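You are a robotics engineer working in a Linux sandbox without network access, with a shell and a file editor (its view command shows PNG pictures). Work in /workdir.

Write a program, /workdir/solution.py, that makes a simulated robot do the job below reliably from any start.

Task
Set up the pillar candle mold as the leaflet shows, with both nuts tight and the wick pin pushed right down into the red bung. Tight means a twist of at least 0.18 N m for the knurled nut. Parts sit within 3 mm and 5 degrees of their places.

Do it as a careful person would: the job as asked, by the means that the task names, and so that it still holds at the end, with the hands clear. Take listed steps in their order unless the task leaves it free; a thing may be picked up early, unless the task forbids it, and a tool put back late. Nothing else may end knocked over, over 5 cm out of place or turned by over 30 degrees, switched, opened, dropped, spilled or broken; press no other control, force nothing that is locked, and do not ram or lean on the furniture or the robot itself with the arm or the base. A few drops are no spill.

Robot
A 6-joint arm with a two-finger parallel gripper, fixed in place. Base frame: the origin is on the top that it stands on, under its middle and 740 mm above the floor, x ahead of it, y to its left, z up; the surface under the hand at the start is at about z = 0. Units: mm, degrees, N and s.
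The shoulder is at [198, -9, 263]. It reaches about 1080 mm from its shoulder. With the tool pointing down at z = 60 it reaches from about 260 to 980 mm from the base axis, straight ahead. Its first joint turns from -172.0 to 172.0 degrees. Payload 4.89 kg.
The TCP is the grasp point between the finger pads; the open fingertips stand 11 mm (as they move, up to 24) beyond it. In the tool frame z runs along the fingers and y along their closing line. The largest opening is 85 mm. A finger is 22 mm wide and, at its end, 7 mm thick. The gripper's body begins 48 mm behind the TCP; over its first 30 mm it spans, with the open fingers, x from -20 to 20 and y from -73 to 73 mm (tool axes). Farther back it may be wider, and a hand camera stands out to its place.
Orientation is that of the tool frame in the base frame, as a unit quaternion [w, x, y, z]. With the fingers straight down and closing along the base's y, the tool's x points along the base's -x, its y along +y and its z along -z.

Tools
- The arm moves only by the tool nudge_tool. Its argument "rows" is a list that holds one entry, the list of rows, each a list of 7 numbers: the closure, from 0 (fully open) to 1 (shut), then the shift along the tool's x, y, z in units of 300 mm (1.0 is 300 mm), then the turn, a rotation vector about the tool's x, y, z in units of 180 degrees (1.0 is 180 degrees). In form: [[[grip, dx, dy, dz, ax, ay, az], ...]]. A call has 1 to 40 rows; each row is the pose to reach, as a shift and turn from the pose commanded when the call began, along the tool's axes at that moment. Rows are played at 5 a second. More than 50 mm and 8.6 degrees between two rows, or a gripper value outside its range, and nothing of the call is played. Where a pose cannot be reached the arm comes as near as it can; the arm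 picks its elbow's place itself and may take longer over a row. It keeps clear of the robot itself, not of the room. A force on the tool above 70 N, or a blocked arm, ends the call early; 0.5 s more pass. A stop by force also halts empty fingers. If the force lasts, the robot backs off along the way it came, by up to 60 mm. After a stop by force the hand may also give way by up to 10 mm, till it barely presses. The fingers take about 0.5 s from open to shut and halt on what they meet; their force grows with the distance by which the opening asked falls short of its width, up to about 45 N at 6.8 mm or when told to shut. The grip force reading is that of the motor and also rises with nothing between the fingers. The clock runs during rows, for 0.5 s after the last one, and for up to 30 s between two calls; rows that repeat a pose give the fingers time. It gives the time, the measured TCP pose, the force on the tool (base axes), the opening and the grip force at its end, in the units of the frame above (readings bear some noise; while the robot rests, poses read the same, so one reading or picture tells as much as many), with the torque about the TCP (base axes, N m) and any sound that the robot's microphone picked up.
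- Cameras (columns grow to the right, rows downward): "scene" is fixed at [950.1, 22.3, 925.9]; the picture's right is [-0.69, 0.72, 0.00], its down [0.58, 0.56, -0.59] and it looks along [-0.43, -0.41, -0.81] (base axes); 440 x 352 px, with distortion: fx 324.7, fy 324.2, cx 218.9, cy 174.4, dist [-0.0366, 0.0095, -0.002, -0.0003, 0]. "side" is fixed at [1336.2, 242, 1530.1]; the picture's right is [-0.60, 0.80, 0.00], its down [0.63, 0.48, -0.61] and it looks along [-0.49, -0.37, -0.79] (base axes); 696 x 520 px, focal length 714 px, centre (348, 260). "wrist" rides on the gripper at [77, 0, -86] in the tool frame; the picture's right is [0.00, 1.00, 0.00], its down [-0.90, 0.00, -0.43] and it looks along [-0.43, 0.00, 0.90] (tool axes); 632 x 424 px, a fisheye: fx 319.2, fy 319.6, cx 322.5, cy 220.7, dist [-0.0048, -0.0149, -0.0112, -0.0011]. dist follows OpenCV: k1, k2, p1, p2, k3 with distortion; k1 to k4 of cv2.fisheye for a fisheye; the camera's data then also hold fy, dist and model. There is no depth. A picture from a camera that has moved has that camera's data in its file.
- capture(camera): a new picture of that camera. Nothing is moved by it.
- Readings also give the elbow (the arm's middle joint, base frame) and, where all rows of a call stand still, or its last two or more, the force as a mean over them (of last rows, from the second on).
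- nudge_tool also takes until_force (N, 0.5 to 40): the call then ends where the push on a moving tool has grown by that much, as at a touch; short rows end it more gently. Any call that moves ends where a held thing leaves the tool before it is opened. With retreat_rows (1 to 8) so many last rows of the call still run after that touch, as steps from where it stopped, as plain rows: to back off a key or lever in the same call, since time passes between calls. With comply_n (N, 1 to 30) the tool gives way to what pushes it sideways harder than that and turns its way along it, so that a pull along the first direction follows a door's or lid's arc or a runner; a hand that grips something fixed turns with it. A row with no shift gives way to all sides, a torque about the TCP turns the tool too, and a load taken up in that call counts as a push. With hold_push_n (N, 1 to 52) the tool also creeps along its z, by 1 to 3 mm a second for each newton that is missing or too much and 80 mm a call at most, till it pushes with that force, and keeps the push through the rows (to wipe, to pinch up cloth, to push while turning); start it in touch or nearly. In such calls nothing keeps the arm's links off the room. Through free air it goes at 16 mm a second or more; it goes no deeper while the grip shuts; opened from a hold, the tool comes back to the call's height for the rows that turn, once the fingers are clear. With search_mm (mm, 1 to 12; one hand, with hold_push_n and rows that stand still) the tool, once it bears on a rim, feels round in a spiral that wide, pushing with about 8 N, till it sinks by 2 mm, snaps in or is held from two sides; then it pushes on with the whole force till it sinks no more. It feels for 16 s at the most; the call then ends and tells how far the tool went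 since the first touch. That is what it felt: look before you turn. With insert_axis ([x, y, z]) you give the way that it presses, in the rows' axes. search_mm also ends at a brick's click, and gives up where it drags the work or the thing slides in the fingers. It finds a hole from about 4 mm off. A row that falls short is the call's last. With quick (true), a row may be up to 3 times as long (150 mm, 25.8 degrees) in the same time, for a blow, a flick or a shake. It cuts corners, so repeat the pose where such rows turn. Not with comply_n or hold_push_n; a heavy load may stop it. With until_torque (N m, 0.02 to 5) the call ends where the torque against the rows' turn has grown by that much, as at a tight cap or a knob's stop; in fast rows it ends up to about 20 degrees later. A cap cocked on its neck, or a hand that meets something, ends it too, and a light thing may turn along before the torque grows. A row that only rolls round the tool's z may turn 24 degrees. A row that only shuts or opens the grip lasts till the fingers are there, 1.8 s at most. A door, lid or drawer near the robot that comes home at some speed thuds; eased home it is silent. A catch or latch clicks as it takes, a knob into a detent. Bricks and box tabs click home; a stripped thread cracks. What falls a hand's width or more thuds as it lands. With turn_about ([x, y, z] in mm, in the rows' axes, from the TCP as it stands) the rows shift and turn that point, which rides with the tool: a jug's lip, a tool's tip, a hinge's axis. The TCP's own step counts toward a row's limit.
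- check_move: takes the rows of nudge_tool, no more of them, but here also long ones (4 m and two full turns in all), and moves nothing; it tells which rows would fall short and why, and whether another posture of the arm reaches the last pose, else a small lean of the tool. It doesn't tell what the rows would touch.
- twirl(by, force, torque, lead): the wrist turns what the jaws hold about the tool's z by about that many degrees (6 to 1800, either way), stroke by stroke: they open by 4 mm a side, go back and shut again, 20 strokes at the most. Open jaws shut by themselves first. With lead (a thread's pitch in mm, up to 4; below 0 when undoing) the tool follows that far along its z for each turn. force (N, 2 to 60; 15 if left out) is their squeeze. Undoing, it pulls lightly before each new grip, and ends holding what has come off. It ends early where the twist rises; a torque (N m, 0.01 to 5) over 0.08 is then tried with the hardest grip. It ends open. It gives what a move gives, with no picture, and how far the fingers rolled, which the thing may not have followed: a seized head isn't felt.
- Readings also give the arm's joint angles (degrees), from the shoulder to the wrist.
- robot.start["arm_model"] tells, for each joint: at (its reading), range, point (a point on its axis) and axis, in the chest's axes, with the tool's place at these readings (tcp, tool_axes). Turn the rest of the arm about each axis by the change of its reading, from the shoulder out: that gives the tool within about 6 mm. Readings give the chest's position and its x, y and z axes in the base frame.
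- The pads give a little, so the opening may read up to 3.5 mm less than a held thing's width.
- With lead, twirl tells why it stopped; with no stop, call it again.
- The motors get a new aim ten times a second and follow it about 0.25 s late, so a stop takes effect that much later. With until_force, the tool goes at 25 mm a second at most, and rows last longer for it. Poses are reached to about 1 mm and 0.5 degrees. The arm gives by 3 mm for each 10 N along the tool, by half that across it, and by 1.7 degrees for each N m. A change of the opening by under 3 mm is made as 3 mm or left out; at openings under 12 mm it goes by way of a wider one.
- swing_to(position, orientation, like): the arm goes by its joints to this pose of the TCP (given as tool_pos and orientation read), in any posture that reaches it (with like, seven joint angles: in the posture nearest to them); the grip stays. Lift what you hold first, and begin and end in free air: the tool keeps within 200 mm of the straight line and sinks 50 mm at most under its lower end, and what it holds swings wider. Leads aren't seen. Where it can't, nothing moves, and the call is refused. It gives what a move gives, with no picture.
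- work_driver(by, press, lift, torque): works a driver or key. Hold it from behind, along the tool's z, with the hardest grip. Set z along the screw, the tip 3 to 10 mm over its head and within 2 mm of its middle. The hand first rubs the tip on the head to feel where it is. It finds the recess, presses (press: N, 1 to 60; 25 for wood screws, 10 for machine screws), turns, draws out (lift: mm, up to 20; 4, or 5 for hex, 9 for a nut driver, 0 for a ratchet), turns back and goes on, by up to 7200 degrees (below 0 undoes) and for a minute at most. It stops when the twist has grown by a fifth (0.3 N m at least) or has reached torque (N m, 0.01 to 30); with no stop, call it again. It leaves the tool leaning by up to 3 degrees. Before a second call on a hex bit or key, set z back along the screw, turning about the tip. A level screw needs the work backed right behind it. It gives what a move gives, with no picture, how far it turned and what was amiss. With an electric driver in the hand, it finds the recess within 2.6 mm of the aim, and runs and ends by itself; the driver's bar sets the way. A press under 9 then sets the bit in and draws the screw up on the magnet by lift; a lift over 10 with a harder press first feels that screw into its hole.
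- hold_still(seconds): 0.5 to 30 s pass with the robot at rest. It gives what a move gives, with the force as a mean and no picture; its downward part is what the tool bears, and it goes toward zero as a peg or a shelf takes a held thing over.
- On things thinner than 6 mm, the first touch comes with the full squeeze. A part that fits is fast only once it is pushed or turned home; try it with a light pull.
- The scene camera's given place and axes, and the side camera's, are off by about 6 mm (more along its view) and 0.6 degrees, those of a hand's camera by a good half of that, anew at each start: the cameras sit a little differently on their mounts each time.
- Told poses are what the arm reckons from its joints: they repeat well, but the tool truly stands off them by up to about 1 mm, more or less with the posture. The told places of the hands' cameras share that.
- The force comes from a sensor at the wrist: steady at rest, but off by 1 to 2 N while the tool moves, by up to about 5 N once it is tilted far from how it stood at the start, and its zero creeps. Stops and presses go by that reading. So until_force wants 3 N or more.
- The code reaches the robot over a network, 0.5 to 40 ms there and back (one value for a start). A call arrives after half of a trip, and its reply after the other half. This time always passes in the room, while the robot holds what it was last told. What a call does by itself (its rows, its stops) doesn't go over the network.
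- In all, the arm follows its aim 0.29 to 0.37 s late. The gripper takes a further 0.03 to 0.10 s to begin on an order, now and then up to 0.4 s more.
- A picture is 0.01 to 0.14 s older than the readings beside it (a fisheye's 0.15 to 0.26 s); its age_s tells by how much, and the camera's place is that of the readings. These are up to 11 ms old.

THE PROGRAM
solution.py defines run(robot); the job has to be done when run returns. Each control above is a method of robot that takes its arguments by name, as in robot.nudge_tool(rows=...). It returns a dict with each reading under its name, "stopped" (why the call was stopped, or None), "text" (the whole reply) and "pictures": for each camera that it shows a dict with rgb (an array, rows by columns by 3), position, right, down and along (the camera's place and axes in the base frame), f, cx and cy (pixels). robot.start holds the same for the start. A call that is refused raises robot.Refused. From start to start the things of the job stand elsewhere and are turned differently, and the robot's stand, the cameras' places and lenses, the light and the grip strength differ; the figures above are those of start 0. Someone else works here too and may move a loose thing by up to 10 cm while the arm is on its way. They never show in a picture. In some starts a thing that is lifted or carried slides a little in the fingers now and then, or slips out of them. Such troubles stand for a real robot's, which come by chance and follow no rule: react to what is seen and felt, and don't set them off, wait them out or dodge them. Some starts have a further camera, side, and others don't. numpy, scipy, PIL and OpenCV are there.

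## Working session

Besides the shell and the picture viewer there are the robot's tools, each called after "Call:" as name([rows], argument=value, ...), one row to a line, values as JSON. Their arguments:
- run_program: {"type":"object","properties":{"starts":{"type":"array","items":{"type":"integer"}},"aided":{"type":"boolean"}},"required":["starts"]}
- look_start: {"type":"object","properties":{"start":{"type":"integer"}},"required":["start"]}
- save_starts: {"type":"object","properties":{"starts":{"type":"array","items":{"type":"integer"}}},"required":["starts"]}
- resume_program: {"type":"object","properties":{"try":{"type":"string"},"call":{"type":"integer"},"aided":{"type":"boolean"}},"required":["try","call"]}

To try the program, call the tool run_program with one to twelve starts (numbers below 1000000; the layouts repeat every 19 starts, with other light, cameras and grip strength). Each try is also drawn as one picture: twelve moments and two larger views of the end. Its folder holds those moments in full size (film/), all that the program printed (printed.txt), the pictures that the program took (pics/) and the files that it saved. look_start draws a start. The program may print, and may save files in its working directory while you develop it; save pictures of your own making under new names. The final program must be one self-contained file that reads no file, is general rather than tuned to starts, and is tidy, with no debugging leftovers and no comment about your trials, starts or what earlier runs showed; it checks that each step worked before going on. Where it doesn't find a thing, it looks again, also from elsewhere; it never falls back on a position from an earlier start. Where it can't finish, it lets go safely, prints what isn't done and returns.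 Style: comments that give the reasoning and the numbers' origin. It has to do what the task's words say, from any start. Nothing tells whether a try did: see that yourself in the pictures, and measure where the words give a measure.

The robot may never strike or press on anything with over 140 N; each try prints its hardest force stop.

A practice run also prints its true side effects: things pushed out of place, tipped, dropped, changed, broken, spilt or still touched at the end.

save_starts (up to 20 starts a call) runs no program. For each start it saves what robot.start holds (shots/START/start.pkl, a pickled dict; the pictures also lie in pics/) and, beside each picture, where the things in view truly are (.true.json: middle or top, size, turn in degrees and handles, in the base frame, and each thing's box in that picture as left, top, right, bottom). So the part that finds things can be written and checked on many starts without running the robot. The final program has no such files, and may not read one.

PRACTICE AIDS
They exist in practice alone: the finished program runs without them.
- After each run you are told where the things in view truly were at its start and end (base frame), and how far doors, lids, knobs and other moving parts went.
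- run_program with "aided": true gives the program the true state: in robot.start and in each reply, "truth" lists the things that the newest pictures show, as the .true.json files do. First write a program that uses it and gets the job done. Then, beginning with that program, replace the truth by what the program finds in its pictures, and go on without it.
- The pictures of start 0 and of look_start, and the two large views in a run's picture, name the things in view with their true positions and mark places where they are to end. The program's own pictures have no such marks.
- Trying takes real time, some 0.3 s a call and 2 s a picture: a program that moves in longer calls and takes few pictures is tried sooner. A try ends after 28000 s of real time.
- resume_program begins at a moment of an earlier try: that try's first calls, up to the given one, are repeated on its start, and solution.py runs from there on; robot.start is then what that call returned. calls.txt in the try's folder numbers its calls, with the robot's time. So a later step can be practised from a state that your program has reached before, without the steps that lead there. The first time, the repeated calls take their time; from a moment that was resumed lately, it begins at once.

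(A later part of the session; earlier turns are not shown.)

```bash
cd /workdir && cat src/a_head.py src/b_arm.py && cat dev/twist.py dev/spy.py dev/build.sh dev/summ.py dev/ed.py
```

```text
"""Sets up the pillar candle mold in the leaflet's order.

The red bung goes into the base plate, the clear tube onto the bung, the collar into the tube and the bar over
the two studs. Both knurled nuts are screwed tight, and the wick pin is pushed through the bar into the bung.

Everything is found by fitting the things' known shapes to the wrist camera's pictures. A part is measured again
just before it is taken and once more in the fingers; it is put in by feel, and its height is then felt to prove
that it sits. A part that was moved, has slipped or has fallen is looked for, stood up and taken anew.

Units are mm, degrees and N; poses are 4 x 4 matrices in the base frame."""

import contextlib
import itertools
from dataclasses import dataclass
from functools import cached_property, lru_cache, reduce

import cv2
import numpy as np
from scipy import ndimage
from scipy.spatial import ConvexHull
from scipy.spatial.transform import Rotation

UP = np.array([0.0, 0.0, 1.0])


class Trouble(Exception):
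    """A step cannot be finished; the message says what is amiss."""


# ---------------------------------------------------------------- frames

def frame(position=(0, 0, 0), rotation=None):
    """A 4 x 4 pose."""
    T = np.eye(4)
    T[:len(position), 3] = position
    if rotation is not None:
        T[:3, :3] = rotation
    return T


def turn(axis, degrees):
    """A pose that only turns, about "x", "y", "z" or a unit vector."""
    axis = np.eye(3)["xyz".index(axis)] if isinstance(axis, str) else np.asarray(axis, float)
    return frame(rotation=cv2.Rodrigues(axis * np.radians(degrees))[0])


def upright(x, y, z=0.0, yaw=0.0):
    return frame((x, y, z)) @ turn("z", yaw)


def hanging(position, yaw, pitch=0.0):
    """Tool pose with the fingers down and the camera's side toward yaw.

    A positive pitch swings the fingertips toward the camera's side."""
    return frame(position) @ turn("z", yaw) @ turn("x", 180) @ turn("y", pitch)


def shifted(T, dx=0.0, dy=0.0, dz=0.0):
    return frame((dx, dy, dz)) @ T


def at_height(T, z):
    return shifted(T, dz=z - T[2, 3])


def apply(T, points):
    points = np.asarray(points, float)
    return (points.reshape(-1, 3) @ T[:3, :3].T + T[:3, 3]).reshape(points.shape)


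def inverse(T):
    return frame(-T[:3, :3].T @ T[:3, 3], T[:3, :3].T)


def rotvec(T):
    return Rotation.from_matrix(T[:3, :3]).as_rotvec(degrees=True)


def yaw_of(T):
    return np.degrees(np.arctan2(T[1, 0], T[0, 0]))


def lean_of(T):
    """Angle between a pose's z and the vertical."""
    return np.degrees(np.arccos(np.clip(T[2, 2], -1, 1)))


def wrap(degrees):
    return (degrees + 180.0) % 360.0 - 180.0


def distance(A, B):
    """Level distance between two poses."""
    return float(np.hypot(*(A[:2, 3] - B[:2, 3])))


# ---------------------------------------------------------------- the arm

MAX_OPENING = 85.0


def fingertip(opening):
    """How far the fingertips stand beyond the TCP.

    The fingers swing on 57 mm links: 11 mm when open, 24 mm when shut."""
    return np.sqrt(57.0 ** 2 - (opening / 2 - 5.3) ** 2) - 32.5


class Kinematics:
    """Reach checks with the joint axes that the robot tells at the start."""

    def __init__(self, start):
        model = start["arm_model"]
        chest = frame(start["chest position"], np.array(start["chest axes"], float).T)
        self.used = [i for i, axis in enumerate(model["axis"]) if np.any(axis)]
        self.home = np.array(model["at"], float)[self.used]
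        self.range = np.array(model["range"], float)[self.used]
        self.points = apply(chest, np.array(model["point"])[self.used])
        axes = np.array(model["axis"], float)[self.used] @ chest[:3, :3].T
        self.axes = axes / np.linalg.norm(axes, axis=1, keepdims=True)
        self.tool = measured_pose(start)
        self.foot = self.points[0, :2]

    def forward(self, joints):
        """The tool's pose, and a point and a direction for each joint."""
        T, points, axes = np.eye(4), [], []
        for point, axis, angle in zip(self.points, self.axes, joints - self.home):
            points.append(apply(T, point))
            axes.append(T[:3, :3] @ axis)
            R = turn(axis, angle)
            R[:3, 3] = point - R[:3, :3] @ point
            T = T @ R
        return T @ self.tool, np.array(points), np.array(axes)

    def bearing(self, T):
        return np.degrees(np.arctan2(T[1, 3] - self.foot[1], T[0, 3] - self.foot[0]))

    def nearest(self, T):
        """Joint angles for T in the starting posture, and whether they get there."""
        joints = self.home.copy()
        swing = wrap(self.bearing(T) - self.bearing(self.tool))
        joints[0] += swing
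        joints[-1] += swing - yaw_of(T) + yaw_of(self.tool)
        for _ in range(30):
            now, points, axes = self.forward(joints)
            # A turn of one radian counts as 300 mm, about the wrist's length.
            error = np.r_[T[:3, 3] - now[:3, 3], 300 * np.radians(rotvec(T @ inverse(now)))]
            if np.abs(error).max() < 0.2:
                break
            J = np.c_[np.cross(axes, now[:3, 3] - points), 300 * axes].T
            step = np.degrees(np.linalg.solve(J.T @ J + 20 * np.eye(6), J.T @ error))
            joints += step * min(1.0, 20 / np.abs(step).max())
        joints[-1] = wrap(joints[-1])
        return joints, np.abs(error).max() < 0.2

    def roll(self, T):
        """The last joint's angle at T."""
        return self.nearest(T)[0][-1]

    def reaches(self, T):
        joints, there = self.nearest(T)
        # Small steps get jerky within 20 degrees of a stretched elbow or wrist.
        low, high = self.range[:, 0] + [3, 3, 18, 3, 3, 6], self.range[:, 1] - [3, 3, 3, 3, 3, 6]
        return there and bool(np.all((joints > low) & (joints < high))) and 20 < abs(joints[4]) < 160

    def forearm(self, T):
        """Points along the middle of each link from the elbow to the back of the wrist, at T."""
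        corners = self.forward(self.nearest(T)[0])[1][2:]
        corners[-1] = T[:3, 3] + T[:3, 2] * ((corners[-2] - T[:3, 3]) @ T[:3, 2])
        return np.linspace(corners[:-1], corners[1:], 8, axis=1)


def measured_pose(reading):
    w, x, y, z = reading["orientation"]
    return frame(reading["tool_pos"], Rotation.from_quat([x, y, z, w]).as_matrix())


class Arm:
    """Moves to poses in the base frame.

    Rows are relative to the commanded pose, which is not reported, so it is
    tracked here. The measured pose scatters round it by about 0.6 mm and only
    stands in for it after calls that moved the tool by themselves."""

    def __init__(self, robot):
        self.robot = robot
        self.kinematics = Kinematics(robot.start)
        self.reading = robot.start
        self.pose = measured_pose(robot.start)
        self.exact = False
        self.opening = min(robot.start["grip_width"], MAX_OPENING)

    @property
    def measured(self):
        return measured_pose(self.reading)

    @property
    def width(self):
        return self.reading["grip_width"]

    @property
    def force(self):
        return np.array(self.reading.get("mean force", self.reading["ft_force"]), float)

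    @property
    def joints(self):
        return np.array(self.reading["joint angles"], float)[self.kinematics.used]

    def adopt(self, reading):
        self.reading, self.pose, self.exact = reading, measured_pose(reading), False

    def rows(self, poses):
        steps = [inverse(self.pose) @ T for T in poses]
        return np.array([(1 - self.opening / MAX_OPENING, *S[:3, 3] / 300, *rotvec(S) / 180) for S in steps])

    def admits(self, poses):
        """Whether the robot's own check, which knows its body, lets it go through the poses."""
        rows = self.rows(poses[::-(len(poses) // 40 + 1)][::-1])
        for before, row in zip(rows, rows[1:]):
            if row[4:] @ before[4:] < -0.25:  # past half a turn, the rotation vector has to keep its sense
                row[4:] *= 1 - 2 / np.linalg.norm(row[4:])
        try:
            return "would fall short" not in self.robot.check_move(rows=[rows.tolist()])
        except self.robot.Refused:
            return False

    def play(self, poses, **options):
        """Runs through the poses; returns why it was stopped, or None."""
        for first in range(0, len(poses), 40):
            part, begin = poses[first:first + 40], self.pose
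            self.reading = self.robot.nudge_tool(rows=[self.rows(part).tolist()], **options)
            stopped, miss = self.reading["stopped"], inverse(part[-1]) @ self.measured
            short = np.linalg.norm(miss[:3, 3]) > 3 or np.linalg.norm(rotvec(miss)) > 1.5
            way = part[-1][:3, 3] - begin[:3, 3]
            if stopped and "row's line" in stopped and np.linalg.norm(way) > 0:
                gone = (self.measured[:3, 3] - begin[:3, 3]) @ way / (way @ way)
                self.pose = shifted(begin, *(gone * way))
            elif stopped or "hold_push_n" in options or (short and self.force[2] < 6):  # a loaded arm only gives
                self.adopt(self.reading)
                if not stopped and first + 40 < len(poses):
                    stopped = "fell short"
            else:
                self.pose = part[-1]
            if stopped:
                return stopped
        return None

    def path(self, goal, step=40.0, begin=None):
        """Poses along the straight line to goal, eased at both ends.

        The turn about the vertical goes the way that the last joint's range allows."""
        begin = self.pose if begin is None else begin
        spin = wrap(yaw_of(goal) - yaw_of(begin))
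        swing = wrap(self.kinematics.bearing(goal) - self.kinematics.bearing(begin))
        spin += 360 * round((self.kinematics.roll(begin) + swing - spin - self.kinematics.roll(goal)) / 360)
        way = goal[:3, 3] - begin[:3, 3]
        tilt = rotvec(inverse(turn("z", spin) @ begin) @ goal)
        # Easing makes the middle rows 1.5 times the mean; a row may turn 8.6 degrees.
        count = int(np.ceil(1.5 * max(np.linalg.norm(way) / step, (abs(spin) + np.linalg.norm(tilt)) / 8.3, 0.1)))
        poses = []
        for u in np.arange(1, count + 1) / count:
            u = u * u * (3 - 2 * u)
            T = turn("z", spin * u) @ begin @ frame(rotation=Rotation.from_rotvec(tilt * u, degrees=True).as_matrix())
            T[:3, 3] = begin[:3, 3] + way * u
            poses.append(T)
        return poses

    def move(self, goal, step=40.0, rest=0):
        """A move through free air, with rest rows of standing still at its end."""
        return self.play(self.path(goal, step) + [goal] * rest)

    def settle(self):
        """In free air: makes the commanded pose exactly known again, by an absolute move."""
        if not self.exact:
            x, y, z, w = (float(v) for v in Rotation.from_matrix(self.pose[:3, :3]).as_quat())
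            self.reading = self.robot.swing_to(position=[float(v) for v in self.pose[:3, 3]],
                                               orientation=[w, x, y, z], like=self.reading["joint angles"])
            self.exact = True

    def feel(self, z, force=4.0, step=2.0):
        """Goes straight down toward height z; true when something was met first."""
        goal, depth = at_height(self.pose, z), self.pose[2, 3] - z
        count = max(1, int(np.ceil(abs(depth) / step)))
        poses = [shifted(goal, dz=depth * (1 - k / count)) for k in range(1, count + 1)]
        return self.play(poses, until_force=force) is not None

    def bear_down(self, force, lowest):
        """Builds up a downward force, without letting the tool sink under height lowest.

        It goes in steps of about 6 N, so that a push fit does not slam home when it gives."""
        for _ in range(40):
            x, y, z = self.force
            if z > force - 1.5 or self.measured[2, 3] < lowest:
                break
            # The arm gives by 0.3 mm for each N along the tool and by half that across it.
            # Yielding to the side force keeps the fingertips from sliding off.
            step = np.array([0.15 * x, 0.15 * y, -np.clip(0.35 * (force - z), 1, 3)])
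            if self.play([shifted(self.pose, *(step * min(k, 3) / 3)) for k in range(1, 6)]):
                break

    def grope(self, reach):
        """Feels round in a spiral till what it holds sinks into a hole or onto a stud."""
        down = [float(v) for v in -self.pose[2, :3]]
        self.play([self.pose] * 10, hold_push_n=8, insert_axis=down, search_mm=reach)

    def grip(self, opening):
        self.opening = float(np.clip(opening, 0, MAX_OPENING))
        self.play([self.pose] * 2)

    def twirl(self, degrees, torque, lead):
        """Turns the nut between the jaws; returns the angle rolled and the reason for a stop."""
        self.adopt(self.robot.twirl(by=degrees, force=20, torque=torque, lead=lead))
        self.opening = min(self.width, MAX_OPENING)
        return self.reading.get("fingers rolled", 0.0), self.reading["stopped"]

    def wring(self, torque):
        """Shuts the jaws and turns clockwise, by 96 degrees at most, till that torque is met; returns the most that was.

        It goes in steps of 6 degrees and reads the wrist after each, so that only a twist which lasts is counted."""
        zero, most = self.reading["wrist_torque"][2], 0.0
        self.grip(0)
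        for _ in range(16):
            stopped = self.play([self.pose @ turn("z", 3), self.pose @ turn("z", 6)])
            most = max(most, self.reading["wrist_torque"][2] - zero)
            if stopped or most >= torque:
                break
        return most




# ======== development only: measures how tight the nuts are after the job
_job_run=Job.run
def _measure(self):
    _job_run(self); h,a=self.hand,self.arm; robot=a.robot
    for nut,sign in zip(self.world.parts[4:6],(1,1)):
        a.opening=NUT.width+10
        tool=hanging(apply(nut.pose,(0,0,NUT.tip+fingertip(NUT.width))),h.kinematics.bearing(nut.pose)+180)
        h.travel(shifted(tool,dz=45),0); a.feel(tool[2,3],5,5)
        def yaw():
            ts=[t for t in robot.capture(camera='wrist')['truth'] if t['name']=='knurled nut']
            return min(ts,key=lambda t:np.linalg.norm(np.array(t['centre'][:2])-nut.pose[:2,3]))['yaw']
        y0=yaw(); a.grip(0); t0=robot.hold_still(seconds=.5)['wrist_torque'][2]; out=[]; base=a.pose
        for k in range(1,8):
            a.play([base@turn('z',6*k-3),base@turn('z',6*k)]); t=a.reading['wrist_torque'][2]; y=-wrap(yaw()-y0)
            out.append(f'{t:.2f}:{y:.0f}')
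            if y>7: break
        log('TWIST',*out); a.grip(NUT.width+10); h.rise(50)
    log('DONE')
Job.run=_measure


# ======== development only: logging and saved views
import pickle, time, traceback
NAMES={'silicone bung':BUNG,'clear mold tube':TUBE,'pouring collar':COLLAR,'clamp bar':BAR,'knurled nut':NUT,'wick pin':PIN}
SPY=dict(n=0,truth=[],tag='',hand=None,q=[])
np.set_printoptions(precision=1,suppress=True,linewidth=250)
def log(*a):
    h=SPY['hand']; t=h.arm.reading.get('t',0) if h else 0
    print(f'{t:4.0f}',*[f'{x:.2f}' if isinstance(x,(float,np.floating)) else x for x in a],file=open('log.txt','a'))
def terr(kind,pose,R=None):
    if pose is None: return ''
    c=apply(pose,(0,0,kind.height/2)); ts=[t for t in SPY['truth'] if NAMES.get(t['name']) is kind]
    if not ts: return ''
    t=min(ts,key=lambda t:np.linalg.norm(c-t['centre'])); e=c-t['centre']
    return f"err{e if R is None else R.T@e} tilt{t['tilt']}/{lean_of(pose):.0f}"
def spy(cls,name,after=None,before=None):
    f=getattr(cls,name)
    def g(self,*a,**k):
        if before: before(self,*a,**k)
        try: r=f(self,*a,**k)
        except Trouble as e:
            if not getattr(e,'told',0): e.told=1; log('RAISE',name,type(e).__name__,e,(SPY['hand'].arm.reading.get('stopped') or ' '.join(l for l in SPY['hand'].arm.reading.get('text','').splitlines() if 'short' in l))[:170],SPY['hand'].arm.reading.get('heard'),SPY['hand'].arm.measured[:3,3])
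            raise
        if after: after(self,r,*a,**k)
        return r
    setattr(cls,name,g)
def _look(self):
    o=self.robot.capture(camera='wrist'); SPY['truth']=o.get('truth',[]); h=SPY['hand']
    c=dict(o['pictures']['wrist']); c['png']=cv2.imencode('.png',c.pop('rgb'))[1]
    tag='/'.join(f.name for f in traceback.extract_stack()[:-1] if f.name not in('g','run','<module>','<listcomp>') and 'solution' in f.filename)
    pickle.dump(dict(tag=tag,pic=c,arm={k:v for k,v in self.arm.reading.items() if k not in('pictures','truth')},truth=SPY['truth'],mount=self.wrist.mount,table=self.wrist.table,outline=self.outline,
        poses=[t.pose for t in self.world.things],fitted=[t.fitted for t in self.world.things],held=h.held and self.world.parts.index(h.held),hold=h.hold,part=SPY.get('part')),open(f"v{SPY['n']:03d}.pkl",'wb')); SPY['n']+=1; SPY['q']=[]
    return View(o['pictures']['wrist'],self.wrist,self.arm.width,self.arm.measured)
Eyes.look=_look
def qs():
    q,SPY['q']=SPY['q'],[]; return f"v{SPY['n']-1} q="+','.join(f'{x:.2f}' for x in q)
spy(Sighting,'best',lambda s,r,*a:SPY['q'].append(r[0]))
spy(Hand,'__init__',lambda s,r,*a:SPY.update(hand=s))
spy(Eyes,'find_leaflet',lambda s,r,*a:log('leaflet',qs()))
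spy(Eyes,'find_plate',lambda s,r,*a:log('plate',qs()))
spy(Eyes,'calibrate',lambda s,r,v:log('calib',r,float(Sighting(PLATE,v).support(s.world.plate.pose)),s.wrist.mount[:3,3],rotvec(s.wrist.mount),s.world.plate.pose[:2,3],yaw_of(s.world.plate.pose)))
spy(Eyes,'find',lambda s,r,p,*a,**k:log('find',p.kind.name,r,qs(),p.pose is not None and (p.pose[:3,3],round(lean_of(p.pose)))))
spy(Eyes,'follow',lambda s,r,p,*a:log('follow',p.kind.name,r,qs(),'moved %.1f'%distance(p.pose,SPY['was']),terr(p.kind,p.pose)),lambda s,p,*a:SPY.update(was=p.pose,q=[]))
def _ih(s,r,p,hold,width,carried):
    T=s.arm.measured
    if r is None: return log('in_hand',p.kind.name,'NONE',qs())
    log('in_hand',p.kind.name,qs(),'w',s.arm.width,'d',r[:3,3]-hold[:3,3],rotvec(r@inverse(hold))[1].round(1),terr(p.kind,T@r,T[:3,:3]))
spy(Eyes,'in_hand',_ih)
def _ex(s,r,p,views,rough):
    sg=Sighting(p.shape,views,s.world,[p])
    log('!examine',p.kind.name,r,qs(),'rough',apply(rough,p.shape.bulk),round(lean_of(rough)),*(('q',sg.quality(p.pose),sg.support(p.pose),terr(p.kind,p.pose)) if r else ()),'%.1fs'%(time.process_time()-SPY['t']))
spy(Eyes,'examine',_ex,lambda s,p,*a:SPY.update(t=time.process_time()))
spy(Hand,'search',None,lambda s,p:SPY.update(part=s.world.parts.index(p)))
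spy(Hand,'shove',lambda s,r,p:log('!set_down shove'))
spy(Hand,'set_down',lambda s,r,pose:log('!set_down',pose[:3,3],round(lean_of(pose))))
spy(Hand,'plan',lambda s,r,p,*a:r and log('plan',p.kind.name,r and (round(float(r[0].cost),1),float(r[0].opening),'lean',round(180-lean_of(r[1]@r[0].tool)),round(180-lean_of(r[2]@r[0].tool))),'%.1fs'%(time.process_time()-SPY['t'])),lambda s,p,*a:SPY.update(t=time.process_time(),part=s.world.parts.index(p)))
spy(Hand,'lower',lambda s,r,*a:log('lower',s.held.kind.name,r,'foot',s.foot,s.arm.reading['stopped'][:80] if r and 'as was asked' not in s.arm.reading['stopped'] else ''))
spy(Arm,'bear_down',lambda s,r,f,low:log('bear',f,'from',SPY['z']-low-5,'to',s.measured[2,3]-low-5,s.force,(s.reading['stopped'] or '')[:70],s.reading.get('heard') or ''),lambda s,*a:SPY.update(z=s.measured[2,3]))
spy(Arm,'grope',lambda s,r,*a:log('grope foot',SPY['hand'].foot,(s.reading['stopped'] or '')[:70]))
spy(Arm,'wring',lambda s,r,*a:log('wring',r,'rolled',wrap(SPY['y']-yaw_of(s.pose))),lambda s,*a:SPY.update(y=yaw_of(s.pose)))
spy(Arm,'twirl',lambda s,r,*a:log('twirl',r[0],r[1],s.reading.get('heard') or ''))
def _press(s,r,p,goal,*a):
    s.eyes.look(); log('press',p.kind.name,'over',r,f"v{SPY['n']-1}",terr(p.kind,goal))
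spy(Hand,'press',_press)
for _n in ('play','travel','fetch','carry','search','survey','set_upright','straight_over'): spy(Hand,_n)
spy(Arm,'admits',lambda s,r,p:r or log('!refused',p[-1][:3,3],round(180-lean_of(p[-1]))))
for _n in ('fit','tighten','insert_pin','insert'): spy(Job,_n)
spy(Job,'run',lambda s,r:log('DONE'))
#!/bin/sh
# build.sh [extra dev files...]
cd /workdir && cat src/[a-z]_*.py "$@" > solution.py && python3 -m pyflakes solution.py 2>/dev/null | head; python3 -c "import ast;ast.parse(open('/workdir/solution.py').read())"
import glob,re,sys,os
import numpy as np
def vec(s): return np.array([float(x) for x in s.split()])
for run in sorted(sum((glob.glob('runs/'+p) for p in sys.argv[1:]),[]),key=lambda f:(f.split('_')[0],int(f.split('start')[1]))):
    if not os.path.exists(run+'/log.txt'): continue
    L=open(run+'/log.txt').read().splitlines(); out=[]
    for l in L:
        w=l.split(); k=w[1] if len(w)>1 else ''; bad=False
        e=re.search(r'err\[(.*?)\] tilt(\d+)/(\d+)',l)
        if k=='RAISE' or k=='grope' or (k.startswith('!') and k!='!refused'): bad=True
        if k in('leaflet','plate'): bad=float(l.split('q=')[1].split(',')[-1] or 0)<.35
        if k=='calib': bad=w[2]!='True' or float(w[3])<.68
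        if k=='find': bad=w[3]!='True' or int(w[4][1:])>8 or float(re.search(r'q=([\d.,]+)',l).group(1).split(',')[-1])<{'tube':.3}.get(w[2],.42)
        if k=='follow': bad=(w[3]!='True') or float(re.search(r'moved ([\d.]+)',l).group(1))>4 or (e and np.abs(vec(e.group(1))).max()>2.5)
        if k=='in_hand':
            d=re.search(r'd \[(.*?)\] (\S+)',l); bad=not d or np.abs(vec(d.group(1))).max()>2 or abs(float(d.group(2)))>1 or (e and (np.abs(vec(e.group(1))).max()>2.6 or int(e.group(2))>3))
        if k=='press': bad=abs(float(w[4]))>1.2
        if k=='bear': bad='stopped' in l
        if k=='lower': bad='stopped' in l or (w[2]=='pin' and float(w[5])>21)
        if k=='plan': bad=w[3]=='None' or float(w[3][1:-1])>9
        if bad: out.append(re.sub(r'\s+',' ',l.replace('array','').replace('None','-'))[:135].strip())
    print(run[5:],'DONE' if L and 'DONE' in L[-1] else 'FAILED',L[-1].split()[0] if L else '')
    for o in out[:int(os.environ.get('N',7))]: print('    ',o)
def sub(p,a,b):
    p='/workdir/'+p; s=open(p).read(); assert a in s,(p,a); open(p,'w').write(s.replace(a,b))
def between(p,a,b,new):
    p='/workdir/'+p; s=open(p).read(); i=s.index(a); j=s.index(b,i) if b else len(s); open(p,'w').write(s[:i]+new+s[j:])
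C,V,E,J,A,S='src/c_world.py','src/d_view.py','src/e_eyes.py','src/f_hand.py','src/b_arm.py','dev/spy.py'
G='src/g_steps.py'
```

```bash
cd /workdir && cat src/f_hand.py
```

```text
# ---------------------------------------------------------------- the hand

CEILING = 420.0  # the TCP's height from which even the pin clears the leaflet


@dataclass
class Grasp:
    """A way to hold a part."""
    tool: np.ndarray  # the tool's pose in the part's frame
    width: float      # of the part between the pads
    opening: float    # of the fingers on their way down to it
    cost: float


class Slipped(Trouble):
    """The part is not where it was meant to be; it has to be found and taken anew."""


class Blocked(Slipped):
    """The arm did not get through; a new look and a new plan may find another way."""


def fitting_grasps(kind):
    """Holds that keep the fingers above what the part goes into. The tool leans where reach or room is short."""
    offsets = (0, -15, 15, -30, 30) if kind is BAR else (0,)
    for pitch, offset, spare in itertools.product((0, -8, 8, -16, 16, -25, 25), offsets, (14, 8)):
        # A leaning pad's lower corner dips by 11 mm * sin(pitch).
        tips = (offset, 0, kind.tip + 11 * abs(np.sin(np.radians(pitch))))
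        tool = hanging(tips, 0, pitch) @ frame((0, 0, -fingertip(kind.width)))
        yield Grasp(tool, kind.width, kind.width + spare, abs(pitch) / 2 + abs(offset) / 5 + (14 - spare) / 2)


def turning_grasps(kind):
    """Holds across the part's widest band from all round the closing line, for a part that has fallen over."""
    hull = kind.shape.hull
    bands = [(np.ptp(hull[:, 1]), hull[hull[:, 1] == hull[:, 1].max(), 2].mean(), 0)]
    if kind is PIN:  # where its head lies against something, it can still be moved by the rod
        bands += [(3, waist, 20) for waist in (85, 65, 45)]
    # Where the band lies close over the table, only a corner of the pads gets to it.
    depths = ((14, 0), (7, 0), (3, 0), (2, -6), (2, 6))
    for (width, waist, cost), pitch, (reach, aside) in itertools.product(bands, range(-175, 180, 10), depths):
        tool = hanging((0, 0, waist), 0, pitch) @ frame((aside, 0, reach - fingertip(width)))
        if kind.shape.gap(apply(tool, hand_hull(width + 8))).min() > 2:
            yield Grasp(tool, width, width + 12, cost + (14 - reach) / 4 + abs(aside) / 2)


def plumb(T):
    """T with the fingers straight down."""
    return hanging(T[:3, 3], yaw_of(T))


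class Hand:
    """Gets about the table without touching anything, and takes, carries and sets down parts."""

    def __init__(self, robot):
        self.arm = Arm(robot)
        self.world = World()
        self.eyes = Eyes(robot, self.arm, self.world)
        self.kinematics = self.arm.kinematics
        self.held = None   # the part between the fingers
        self.hold = None   # its pose in the tool frame
        self.grasp = None

    # -------- moving about

    def clearance(self, poses, ignore=(), table=False):
        """The least distance from the hand, with what it holds, to any other thing, for each pose."""
        opening, ignore = self.grasp.width if self.held else round(self.arm.opening), (self.held, *ignore)
        points = np.array([apply(T, hand_hull(opening)) for T in poses])
        if self.held:  # it may sink in the fingers on the way
            load = np.array([apply(T @ self.hold, self.held.shape.hull) for T in poses])
            sink = 0.6 * (self.held.kind.height - self.held.kind.tip)
            points = np.concatenate([points, load, load - sink * UP], axis=1)
        gaps = np.minimum(self.world.gap(points, ignore), points[..., 2] if table else np.inf)
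        return np.minimum(gaps.min(axis=1), self.world.spike_gap(poses, opening, ignore))

    def within_reach(self, T):
        """T, or the nearest pose toward the middle of the arm's range that it reaches."""
        outward = T[:2, 3] - self.kinematics.foot
        step = 10 * outward / np.linalg.norm(outward) * (-1 if np.linalg.norm(outward) > 550 else 1)
        return next((shifted(T, *(k * step)) for k in range(40) if self.kinematics.reaches(shifted(T, *(k * step)))), T)

    def route(self, corners, step):
        poses = [corners[0]]
        for corner in corners[1:]:
            if not np.allclose(corner, poses[-1], atol=0.02):
                poses += self.arm.path(corner, step, poses[-1])
        return poses

    def way_out(self, T):
        """T and, if the hand leans far, the corners over it at which there is room to set it straight."""
        for z in np.arange(T[2, 3], CEILING, 15) if lean_of(T) < 150 else ():
            corners = [self.within_reach(at_height(pose, z)) for pose in (T, plumb(T))]
            if self.clearance(self.route(corners, 12), table=True).min() >= 20:
                return [T, *corners]
        return [T]

    def travel(self, goal, rest=2):
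        """Goes up, across and down to goal, no higher than it takes to clear everything by 20 mm."""
        arm = self.arm
        arm.settle()
        near = distance(arm.pose, goal) < 25 and np.linalg.norm(rotvec(inverse(arm.pose) @ goal)) < 10
        out, back = ([T] if near else self.way_out(T) for T in (arm.pose, goal))
        low = max(out[-1][2, 3], back[-1][2, 3])
        for z in np.arange(low, max(low + 1, CEILING), 15):
            corners = [self.within_reach(at_height(way[-1], z)) for way in (out, back)]
            gaps = self.clearance(self.route(corners, 12), table=True)
            if gaps.min() >= (min(20, gaps[0] - 1, gaps[-1] - 1) if near else 20):
                break
        poses = self.route([*out, *corners, *back[::-1]], 40)[1:]
        stopped = self.play(poses + [goal] * max(rest, not poses))
        if stopped or np.linalg.norm(arm.pose[:3, 3] - goal[:3, 3]) > 3:
            raise Blocked(f"the arm did not get to {np.round(goal[:3, 3])}")

    def play(self, poses):
        stopped = self.arm.play(poses)
        if stopped and self.held:
            raise Slipped(f"the {self.held.kind.name} was lost or caught on the way")
        return stopped

    def rise(self, by):
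        self.play(self.arm.path(shifted(self.arm.pose, dz=by)))
        self.arm.settle()

    def ease(self):
        """Takes the load off after a push."""
        self.arm.move(at_height(self.arm.pose, self.arm.measured[2, 3]))

    def view_from(self, point, z, spin=0.0, pitch=8.0):
        """A picture from z over point, or as near as is safe; spin is the hand's turn from facing the base."""
        outward = point[:2] - self.kinematics.foot
        # Within 330 mm of the first joint's axis, a raised hand may meet the shoulder.
        spot = self.kinematics.foot + outward * max(1, 330 / np.linalg.norm(outward))
        for lift in range(0, 260, 20):
            goal = self.within_reach(hanging((*spot, z + lift), self.kinematics.bearing(frame(spot)) + 180 + spin, pitch))
            if self.clearance([goal])[0] > 15:
                break
        self.travel(goal)
        return self.eyes.look()

    def straight_over(self, part, point):
        """The tool's pose at point, fingers down, turned just enough to have room beside the part."""
        spins = sorted(range(-180, 180, 15), key=abs)
        tools = [hanging(point, yaw_of(self.arm.pose) + spin) for spin in spins]
        room = np.minimum(self.clearance(tools, [part]), 9)
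        for k in np.argsort(-room.round(), kind="stable"):
            if self.kinematics.reaches(tools[k]):
                return tools[k]
        raise Trouble(f"the {part.kind.name} is out of reach")

    # -------- looking

    def survey(self):
        """Finds the leaflet and the plate, learns where the camera truly sits, then finds the parts."""
        world, eyes = self.world, self.eyes
        views = []
        for point in [eyes.middle, *eyes.spots(eyes.middle, 290, 200, 200)]:
            # 340 mm is well above the leaflet, wherever it stands.
            views.append(self.view_from(point, 340))
            eyes.learn_table(views)
            if world.leaflet.pose is None:
                eyes.find_leaflet(views[-2:])
            eyes.find_plate(views[-1])
            if world.leaflet.pose is not None and world.plate.pose is not None:
                break
        else:
            raise Trouble("the base plate and the leaflet were not both found")
        # The plate is the same at both ends; its y is taken to point toward the leaflet.
        if apply(inverse(world.plate.pose), world.leaflet.pose[:3, 3])[1] < 0:
            world.plate.pose = world.plate.pose @ turn("z", 180)
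        views = [self.view_from(point, 330) for point in self.lookouts()[:2]]
        eyes.learn_table(views)
        eyes.find_leaflet(views)
        # Turning the hand over the plate sets the camera's error apart from the plate's.
        views += [self.view_from(world.plate.pose[:3, 3], 190, spin, 0) for spin in (-140, -50, 40, 130)]
        if not eyes.calibrate(views):
            raise Trouble("the pictures of the base plate do not agree")
        # The plainest parts first: once known, they cannot be mistaken for the others.
        order = sorted(world.parts, key=lambda part: -part.kind.sure)
        for part in order:
            if eyes.find(part, views) and part.kind is PIN:
                eyes.find_holder(views, part)
        for part in order:
            if part.pose is None:
                self.search(part)

    def lookouts(self):
        """Places from which the table round the plate can be seen, the best first."""
        places = [(-200, -30), (200, -30), (0, -200), (0, 0), (-400, 0), (400, 0), (-300, -250), (300, -250), (0, 100)]
        return [apply(self.world.plate.pose, (*place, 0)) for place in places]

    def search(self, part):
        """Looks for a part whose place is not known, first where it was last, and has a close look at how it lies."""
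        last, part.pose = part.pose, None
        spots = self.eyes.hideouts()
        for point in ([] if last is None else [last[:3, 3]]) + self.lookouts():
            with contextlib.suppress(Blocked):
                views = [self.view_from(point, 260, spin) for spin in (-70, 70)]
                # Only what lies round the lookout is seen well enough from both sides.
                nearby = spots[np.linalg.norm(spots[:, :2] - point[:2], axis=1) < 330]
                quality, rough = self.eyes.locate(part, views, nearby, part.kind.tilts)
                if quality > part.kind.sure / 4:  # one that leans on something fits no resting pose well
                    near = apply(rough, part.shape.bulk)
                    spots = spots[np.linalg.norm(spots - rough[:3, 3], axis=1) > 25]
                    views = [self.view_from(near, near[2] + 100, spin, 0) for spin in (110, 0, -110)]
                    if self.eyes.examine(part, views, rough):
                        return
        raise Trouble(f"the {part.kind.name} was not found")

    # -------- planning

    def rate(self, part, grasp, poses, opening):
        """The poses of the part that leave room for the hand, with their costs, the cheapest first."""
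        # The fingers have to close on the level, and to point below it.
        poses = [pose for pose in poses if abs(pose[2] @ grasp.tool[:, 1]) < 0.1 and pose[2] @ grasp.tool[:, 2] < -0.08]
        if not poses:
            return []
        tools = [pose @ grasp.tool for pose in poses]
        hull = hand_hull(opening)
        points = np.array([apply(tool, hull) for tool in tools])
        gaps = self.world.gap(points, [part])
        # The fingertips come close to what the part rests on; that is meant.
        tips = hull[:, 2] > fingertip(opening) - 12
        gaps = np.where(tips & (gaps > 0), np.maximum(gaps, 12 * (points[..., 2] > PLATE_TOP)), gaps).min(axis=1)
        gaps = np.minimum(gaps, self.world.spike_gap(tools, opening, [part]))
        lowest = (points[..., 2] - 5 * ~tips).min(axis=1)
        rated = []
        for pose, tool, gap, low in zip(poses, tools, gaps, lowest):
            if gap > 1.5 and low > 0.8:
                top = apply(pose, (0, 0, part.kind.height))
                sight = top + np.linspace(0.1, 1, 16)[:, None] * (apply(tool, self.eyes.lens) + 45 * UP - top)
                # The camera toward the base leaves the last joint free to turn both ways.
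                spin = abs(wrap(yaw_of(tool) - self.kinematics.bearing(tool) - 180))
                cost = 100 / min(gap, 25) + 2 * (self.world.gap(sight, [part]).min() < 8) + spin / 90
                rated.append((cost + ((180 - lean_of(tool)) / 30) ** 2, pose))
        return sorted(rated, key=lambda pair: pair[0])

    def plan(self, part, grasps, goals):
        """The roomiest grasp that the arm reaches both where the part is and at one of the goals.

        Returns it with the pose of the part, among those that look alike, and the goal; or None."""
        least, best = np.inf, None
        for grasp in sorted(grasps, key=lambda grasp: grasp.cost):
            cost, ends = grasp.cost, []
            for poses, opening in ((part.kind.alike(part.pose), grasp.opening), (goals, grasp.width + 8)):
                # Either end costs 4 even with all the room it wants.
                rated = self.rate(part, grasp, poses, opening) if cost + 8 - 4 * len(ends) < least else []
                more, pose = next((pair for pair in rated if self.reachable(pair[1] @ grasp.tool)), (np.inf, None))
                cost, ends = cost + more, ends + [pose]
            if cost < least:
                least, best = cost, (grasp, *ends)
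        return best

    def reachable(self, T):
        """Whether the arm gets to T from above with its links, 50 mm thick round their middle, clear of everything."""
        for pose in (T, shifted(T, dz=100)):
            if not self.kinematics.reaches(pose):
                return False
            links = self.kinematics.forearm(pose)
            hand = hand_hull(MAX_OPENING)
            hand = apply(pose, hand[hand[:, 2] > -140])  # without the wrist
            folded = np.linalg.norm(hand[:, None] - links[0], axis=-1).min() < 90  # against the forearm
            if folded or min(self.world.gap(links).min(), links[..., 2].min()) < 70:
                return False
        above = shifted(T, dz=100)
        across = [self.within_reach(plumb(pose)) for pose in (self.arm.pose, above)]
        return self.arm.admits(self.route([self.arm.pose, *across, above, T], 40))

    def free_places(self, part, tilt=0, height=0):
        """Poses for the part on the nearest bare spots of the table, turned every way."""
        spots = self.eyes.spots(self.world.plate.pose[:3, 3], 300, 60, 80)
        out = np.linalg.norm(spots[:, :2] - self.kinematics.foot, axis=1)
        # The arm is at ease some 550 mm out, and a leaning hand wants 100 mm of room all round.
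        crowding = np.maximum(100 - self.world.gap(spots + 10 * UP, [part]), 0)
        cost = np.linalg.norm(spots - part.pose[:3, 3], axis=1) + 2 * np.maximum(abs(out - 550) - 120, 0) + 20 * crowding
        poses = [upright(*spot[:2], height, yaw) @ part.kind.rest(tilt) @ turn("z", spin)
                 for spot in spots[np.argsort(cost)[:3]] for yaw in range(0, 360, 30) for spin in (90, 270)]
        return [pose for pose in poses if self.world.gap(apply(pose, part.shape.hull), [part]).min() > 25]

    # -------- taking, carrying and setting down

    def fetch(self, part, grasp, planned):
        """Takes the part and lifts it; false if it was not taken, so that the grasp has to be planned anew."""
        arm, eyes = self.arm, self.eyes
        part.pose, arm.opening = planned, grasp.opening
        # A look from high up guards the way down, a look from close by aims the hand.
        close = part.top + 22 - apply(planned @ grasp.tool, hand_hull(grasp.opening))[:, 2].min()
        for rise in (110, close):
            self.travel(self.within_reach(shifted(part.pose @ grasp.tool, dz=rise)))
            view = eyes.look()
            if not eyes.follow(part, view):
                raise Slipped(f"the {part.kind.name} is not where it was")
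            eyes.watch(view, part)
            pick = part.pose @ grasp.tool
            if distance(part.pose, planned) > 8 or self.clearance([pick], [part])[0] < 1:
                return False
        arm.move(at_height(pick, arm.pose[2, 3]))
        # The fingertips may just touch what the part lies on.
        if not arm.feel(pick[2, 3], 5, 5) or arm.measured[2, 3] < pick[2, 3] + 2:
            arm.grip(grasp.width - part.kind.bite)
            self.held, self.grasp, self.hold = part, grasp, inverse(arm.pose) @ part.pose
            if self.check_hold(carried=False):
                self.rise(45)
                return True
            self.held = None
            arm.grip(grasp.opening)
        self.rise(pick[2, 3] + close - arm.pose[2, 3])
        raise Slipped(f"the {part.kind.name} could not be taken")

    @property
    def gripping(self):
        """The pads give up to 3.5 mm, the bung's rubber some more."""
        width = self.grasp.width
        return max(width - (8.5 if self.held.kind is BUNG else 5), 1) < self.arm.width < width + 2

    def check_hold(self, carried=True):
        """Measures how the part sits in the fingers; false if it is not there.

        Just after taking it, the opening is proof enough, as a leaning hand may hide it."""
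        if not self.gripping:
            return False
        hold = self.eyes.in_hand(self.held, self.hold, self.grasp.width, carried)
        self.hold = self.hold if hold is None else hold
        return hold is not None or not carried

    def carry(self, pose):
        """Brings the held part to pose, allowing for how it sits in the fingers when it gets there."""
        self.travel(pose @ inverse(self.hold))
        if not self.check_hold():
            raise Slipped(f"the {self.held.kind.name} slipped")
        self.play(self.arm.path(pose @ inverse(self.hold)) + [pose @ inverse(self.hold)])

    @property
    def foot(self):
        """Height of the held part's foot."""
        return (self.arm.measured @ self.hold)[2, 3]

    def lower(self, z, force=4.0, step=2.0):
        """Lowers the held part's foot to z; true when it met something first."""
        return self.arm.feel(z - (self.arm.pose @ self.hold)[2, 3] + self.arm.pose[2, 3], force, step)

    def release(self):
        """Lets go, and rises till the hand is over the part."""
        arm, part = self.arm, self.held
        part.pose, self.held = arm.measured @ self.hold, None
        arm.grip(self.grasp.width + 8)
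        tips = apply(arm.pose, hand_hull(arm.opening))[:, 2].min()
        self.rise(max(part.top + 15 - tips, 5))

    def set_down(self, pose):
        """Sets the held part down at about that pose, by feel."""
        tool = pose @ inverse(self.hold)
        self.travel(shifted(tool, dz=70), 0)
        self.arm.feel(tool[2, 3] - 3, 3.5, 4)
        self.release()

    def let_go(self):
        """Empties the hand: a part that is still in it is set down on a free spot."""
        part = self.held
        part.pose = self.arm.measured @ self.hold
        if self.gripping:
            places = [pose for pose in self.free_places(part) if self.reachable(pose @ inverse(self.hold))]
            with contextlib.suppress(Slipped):
                for _, pose in self.rate(part, self.grasp, places, self.grasp.width + 8)[:1]:
                    self.set_down(pose)
        if self.held:
            self.release()

    def withdraw(self):
        """Ends with an empty hand, clear of the work."""
        if self.held:
            self.let_go()
        self.rise(60)

    def set_upright(self, part):
        """Stands a fallen part on a free spot, or turns it as far that way as one hold can, or just moves it there."""
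        grasps = list(turning_grasps(part.kind))
        better = [(tilt, height) for tilt, height in part.kind.rightings if tilt < max(lean_of(part.pose) - 30, 1)]
        for tilt, height in [*better, (part.kind.tilt_of(part.pose), 2)]:
            plan = self.plan(part, grasps, self.free_places(part, tilt, height))
            if plan:
                grasp, planned, goal = plan
                if self.fetch(part, grasp, planned):
                    self.set_down(goal)
                    self.search(part)
                return
        self.shove(part)
        self.search(part)

    def shove(self, part):
        """Gets a part that can't be taken into the open, with the shut fingertips.

        They push it from behind or, where they don't fit there, roll it from above."""
        arm, body, heights = self.arm, apply(part.pose, part.shape.core), apply(part.pose, part.shape.hull)[:, 2]
        arm.opening, options = 0, []
        top = np.r_[body.mean(axis=0)[:2], heights.max() + fingertip(0)]
        # A bar on its side falls flat when it is pushed crosswise above its middle.
        low, step = top - 0.4 * np.ptp(heights) * UP, 180 if part.kind is BAR and lean_of(part.pose) > 30 else 30
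        for yaw, spin in itertools.product(yaw_of(part.pose) + np.arange(90, 450, step), range(0, 360, 90)):
            way = apply(turn("z", yaw), (45, 0, 0))
            gain = min(self.world.gap(body + way, [part]).min(), 40)
            behind = [hanging(low - back * way, yaw + spin) for back in np.arange(0.25, 2.1, 0.07)]
            beside = itertools.compress(behind, self.clearance(behind, set(self.world.things) - {part}) > 2)
            for tool, trust in ((next(beside, behind[-1]), 1), (hanging(top, yaw + spin), 0.3)):
                room = self.clearance([shifted(tool, *(share * way)) for share in (0, 0.5, 1)], [part]).min()
                if room > 1.5:
                    options.append((trust * gain + min(room, 10) / 5, way, tool))
        for _, way, tool in sorted(options, key=lambda option: -option[0]):
            if self.reachable(tool):
                break
        else:
            raise Trouble(f"there is no room to take the {part.kind.name}")
        self.travel(at_height(tool, top[2] + 20))
        arm.feel(low[2], 3, 2)
        arm.play(arm.path(shifted(arm.pose, *way), 6), until_force=20)
        self.rise(top[2] + 20 - arm.pose[2, 3])

    def press(self, part, seat, opening, force):
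        """Presses on the part with the fingertips; returns by how much it then stands higher than at seat."""
        arm = self.arm
        arm.opening = opening
        tool = self.straight_over(part, apply(seat, (0, 0, part.kind.height + fingertip(opening))))
        seated = tool[2, 3]
        self.travel(shifted(tool, dz=max(part.pose[2, 3] - seat[2, 3], 0) + 12), 3)
        if arm.feel(seated - 4, 4, 3) and force:
            arm.bear_down(force, seated - 5)
            self.ease()
            self.rise(7)
            arm.feel(seated - 4, 4, 2)
        over = arm.measured[2, 3] - seated
        self.rise(20)
        return over
```

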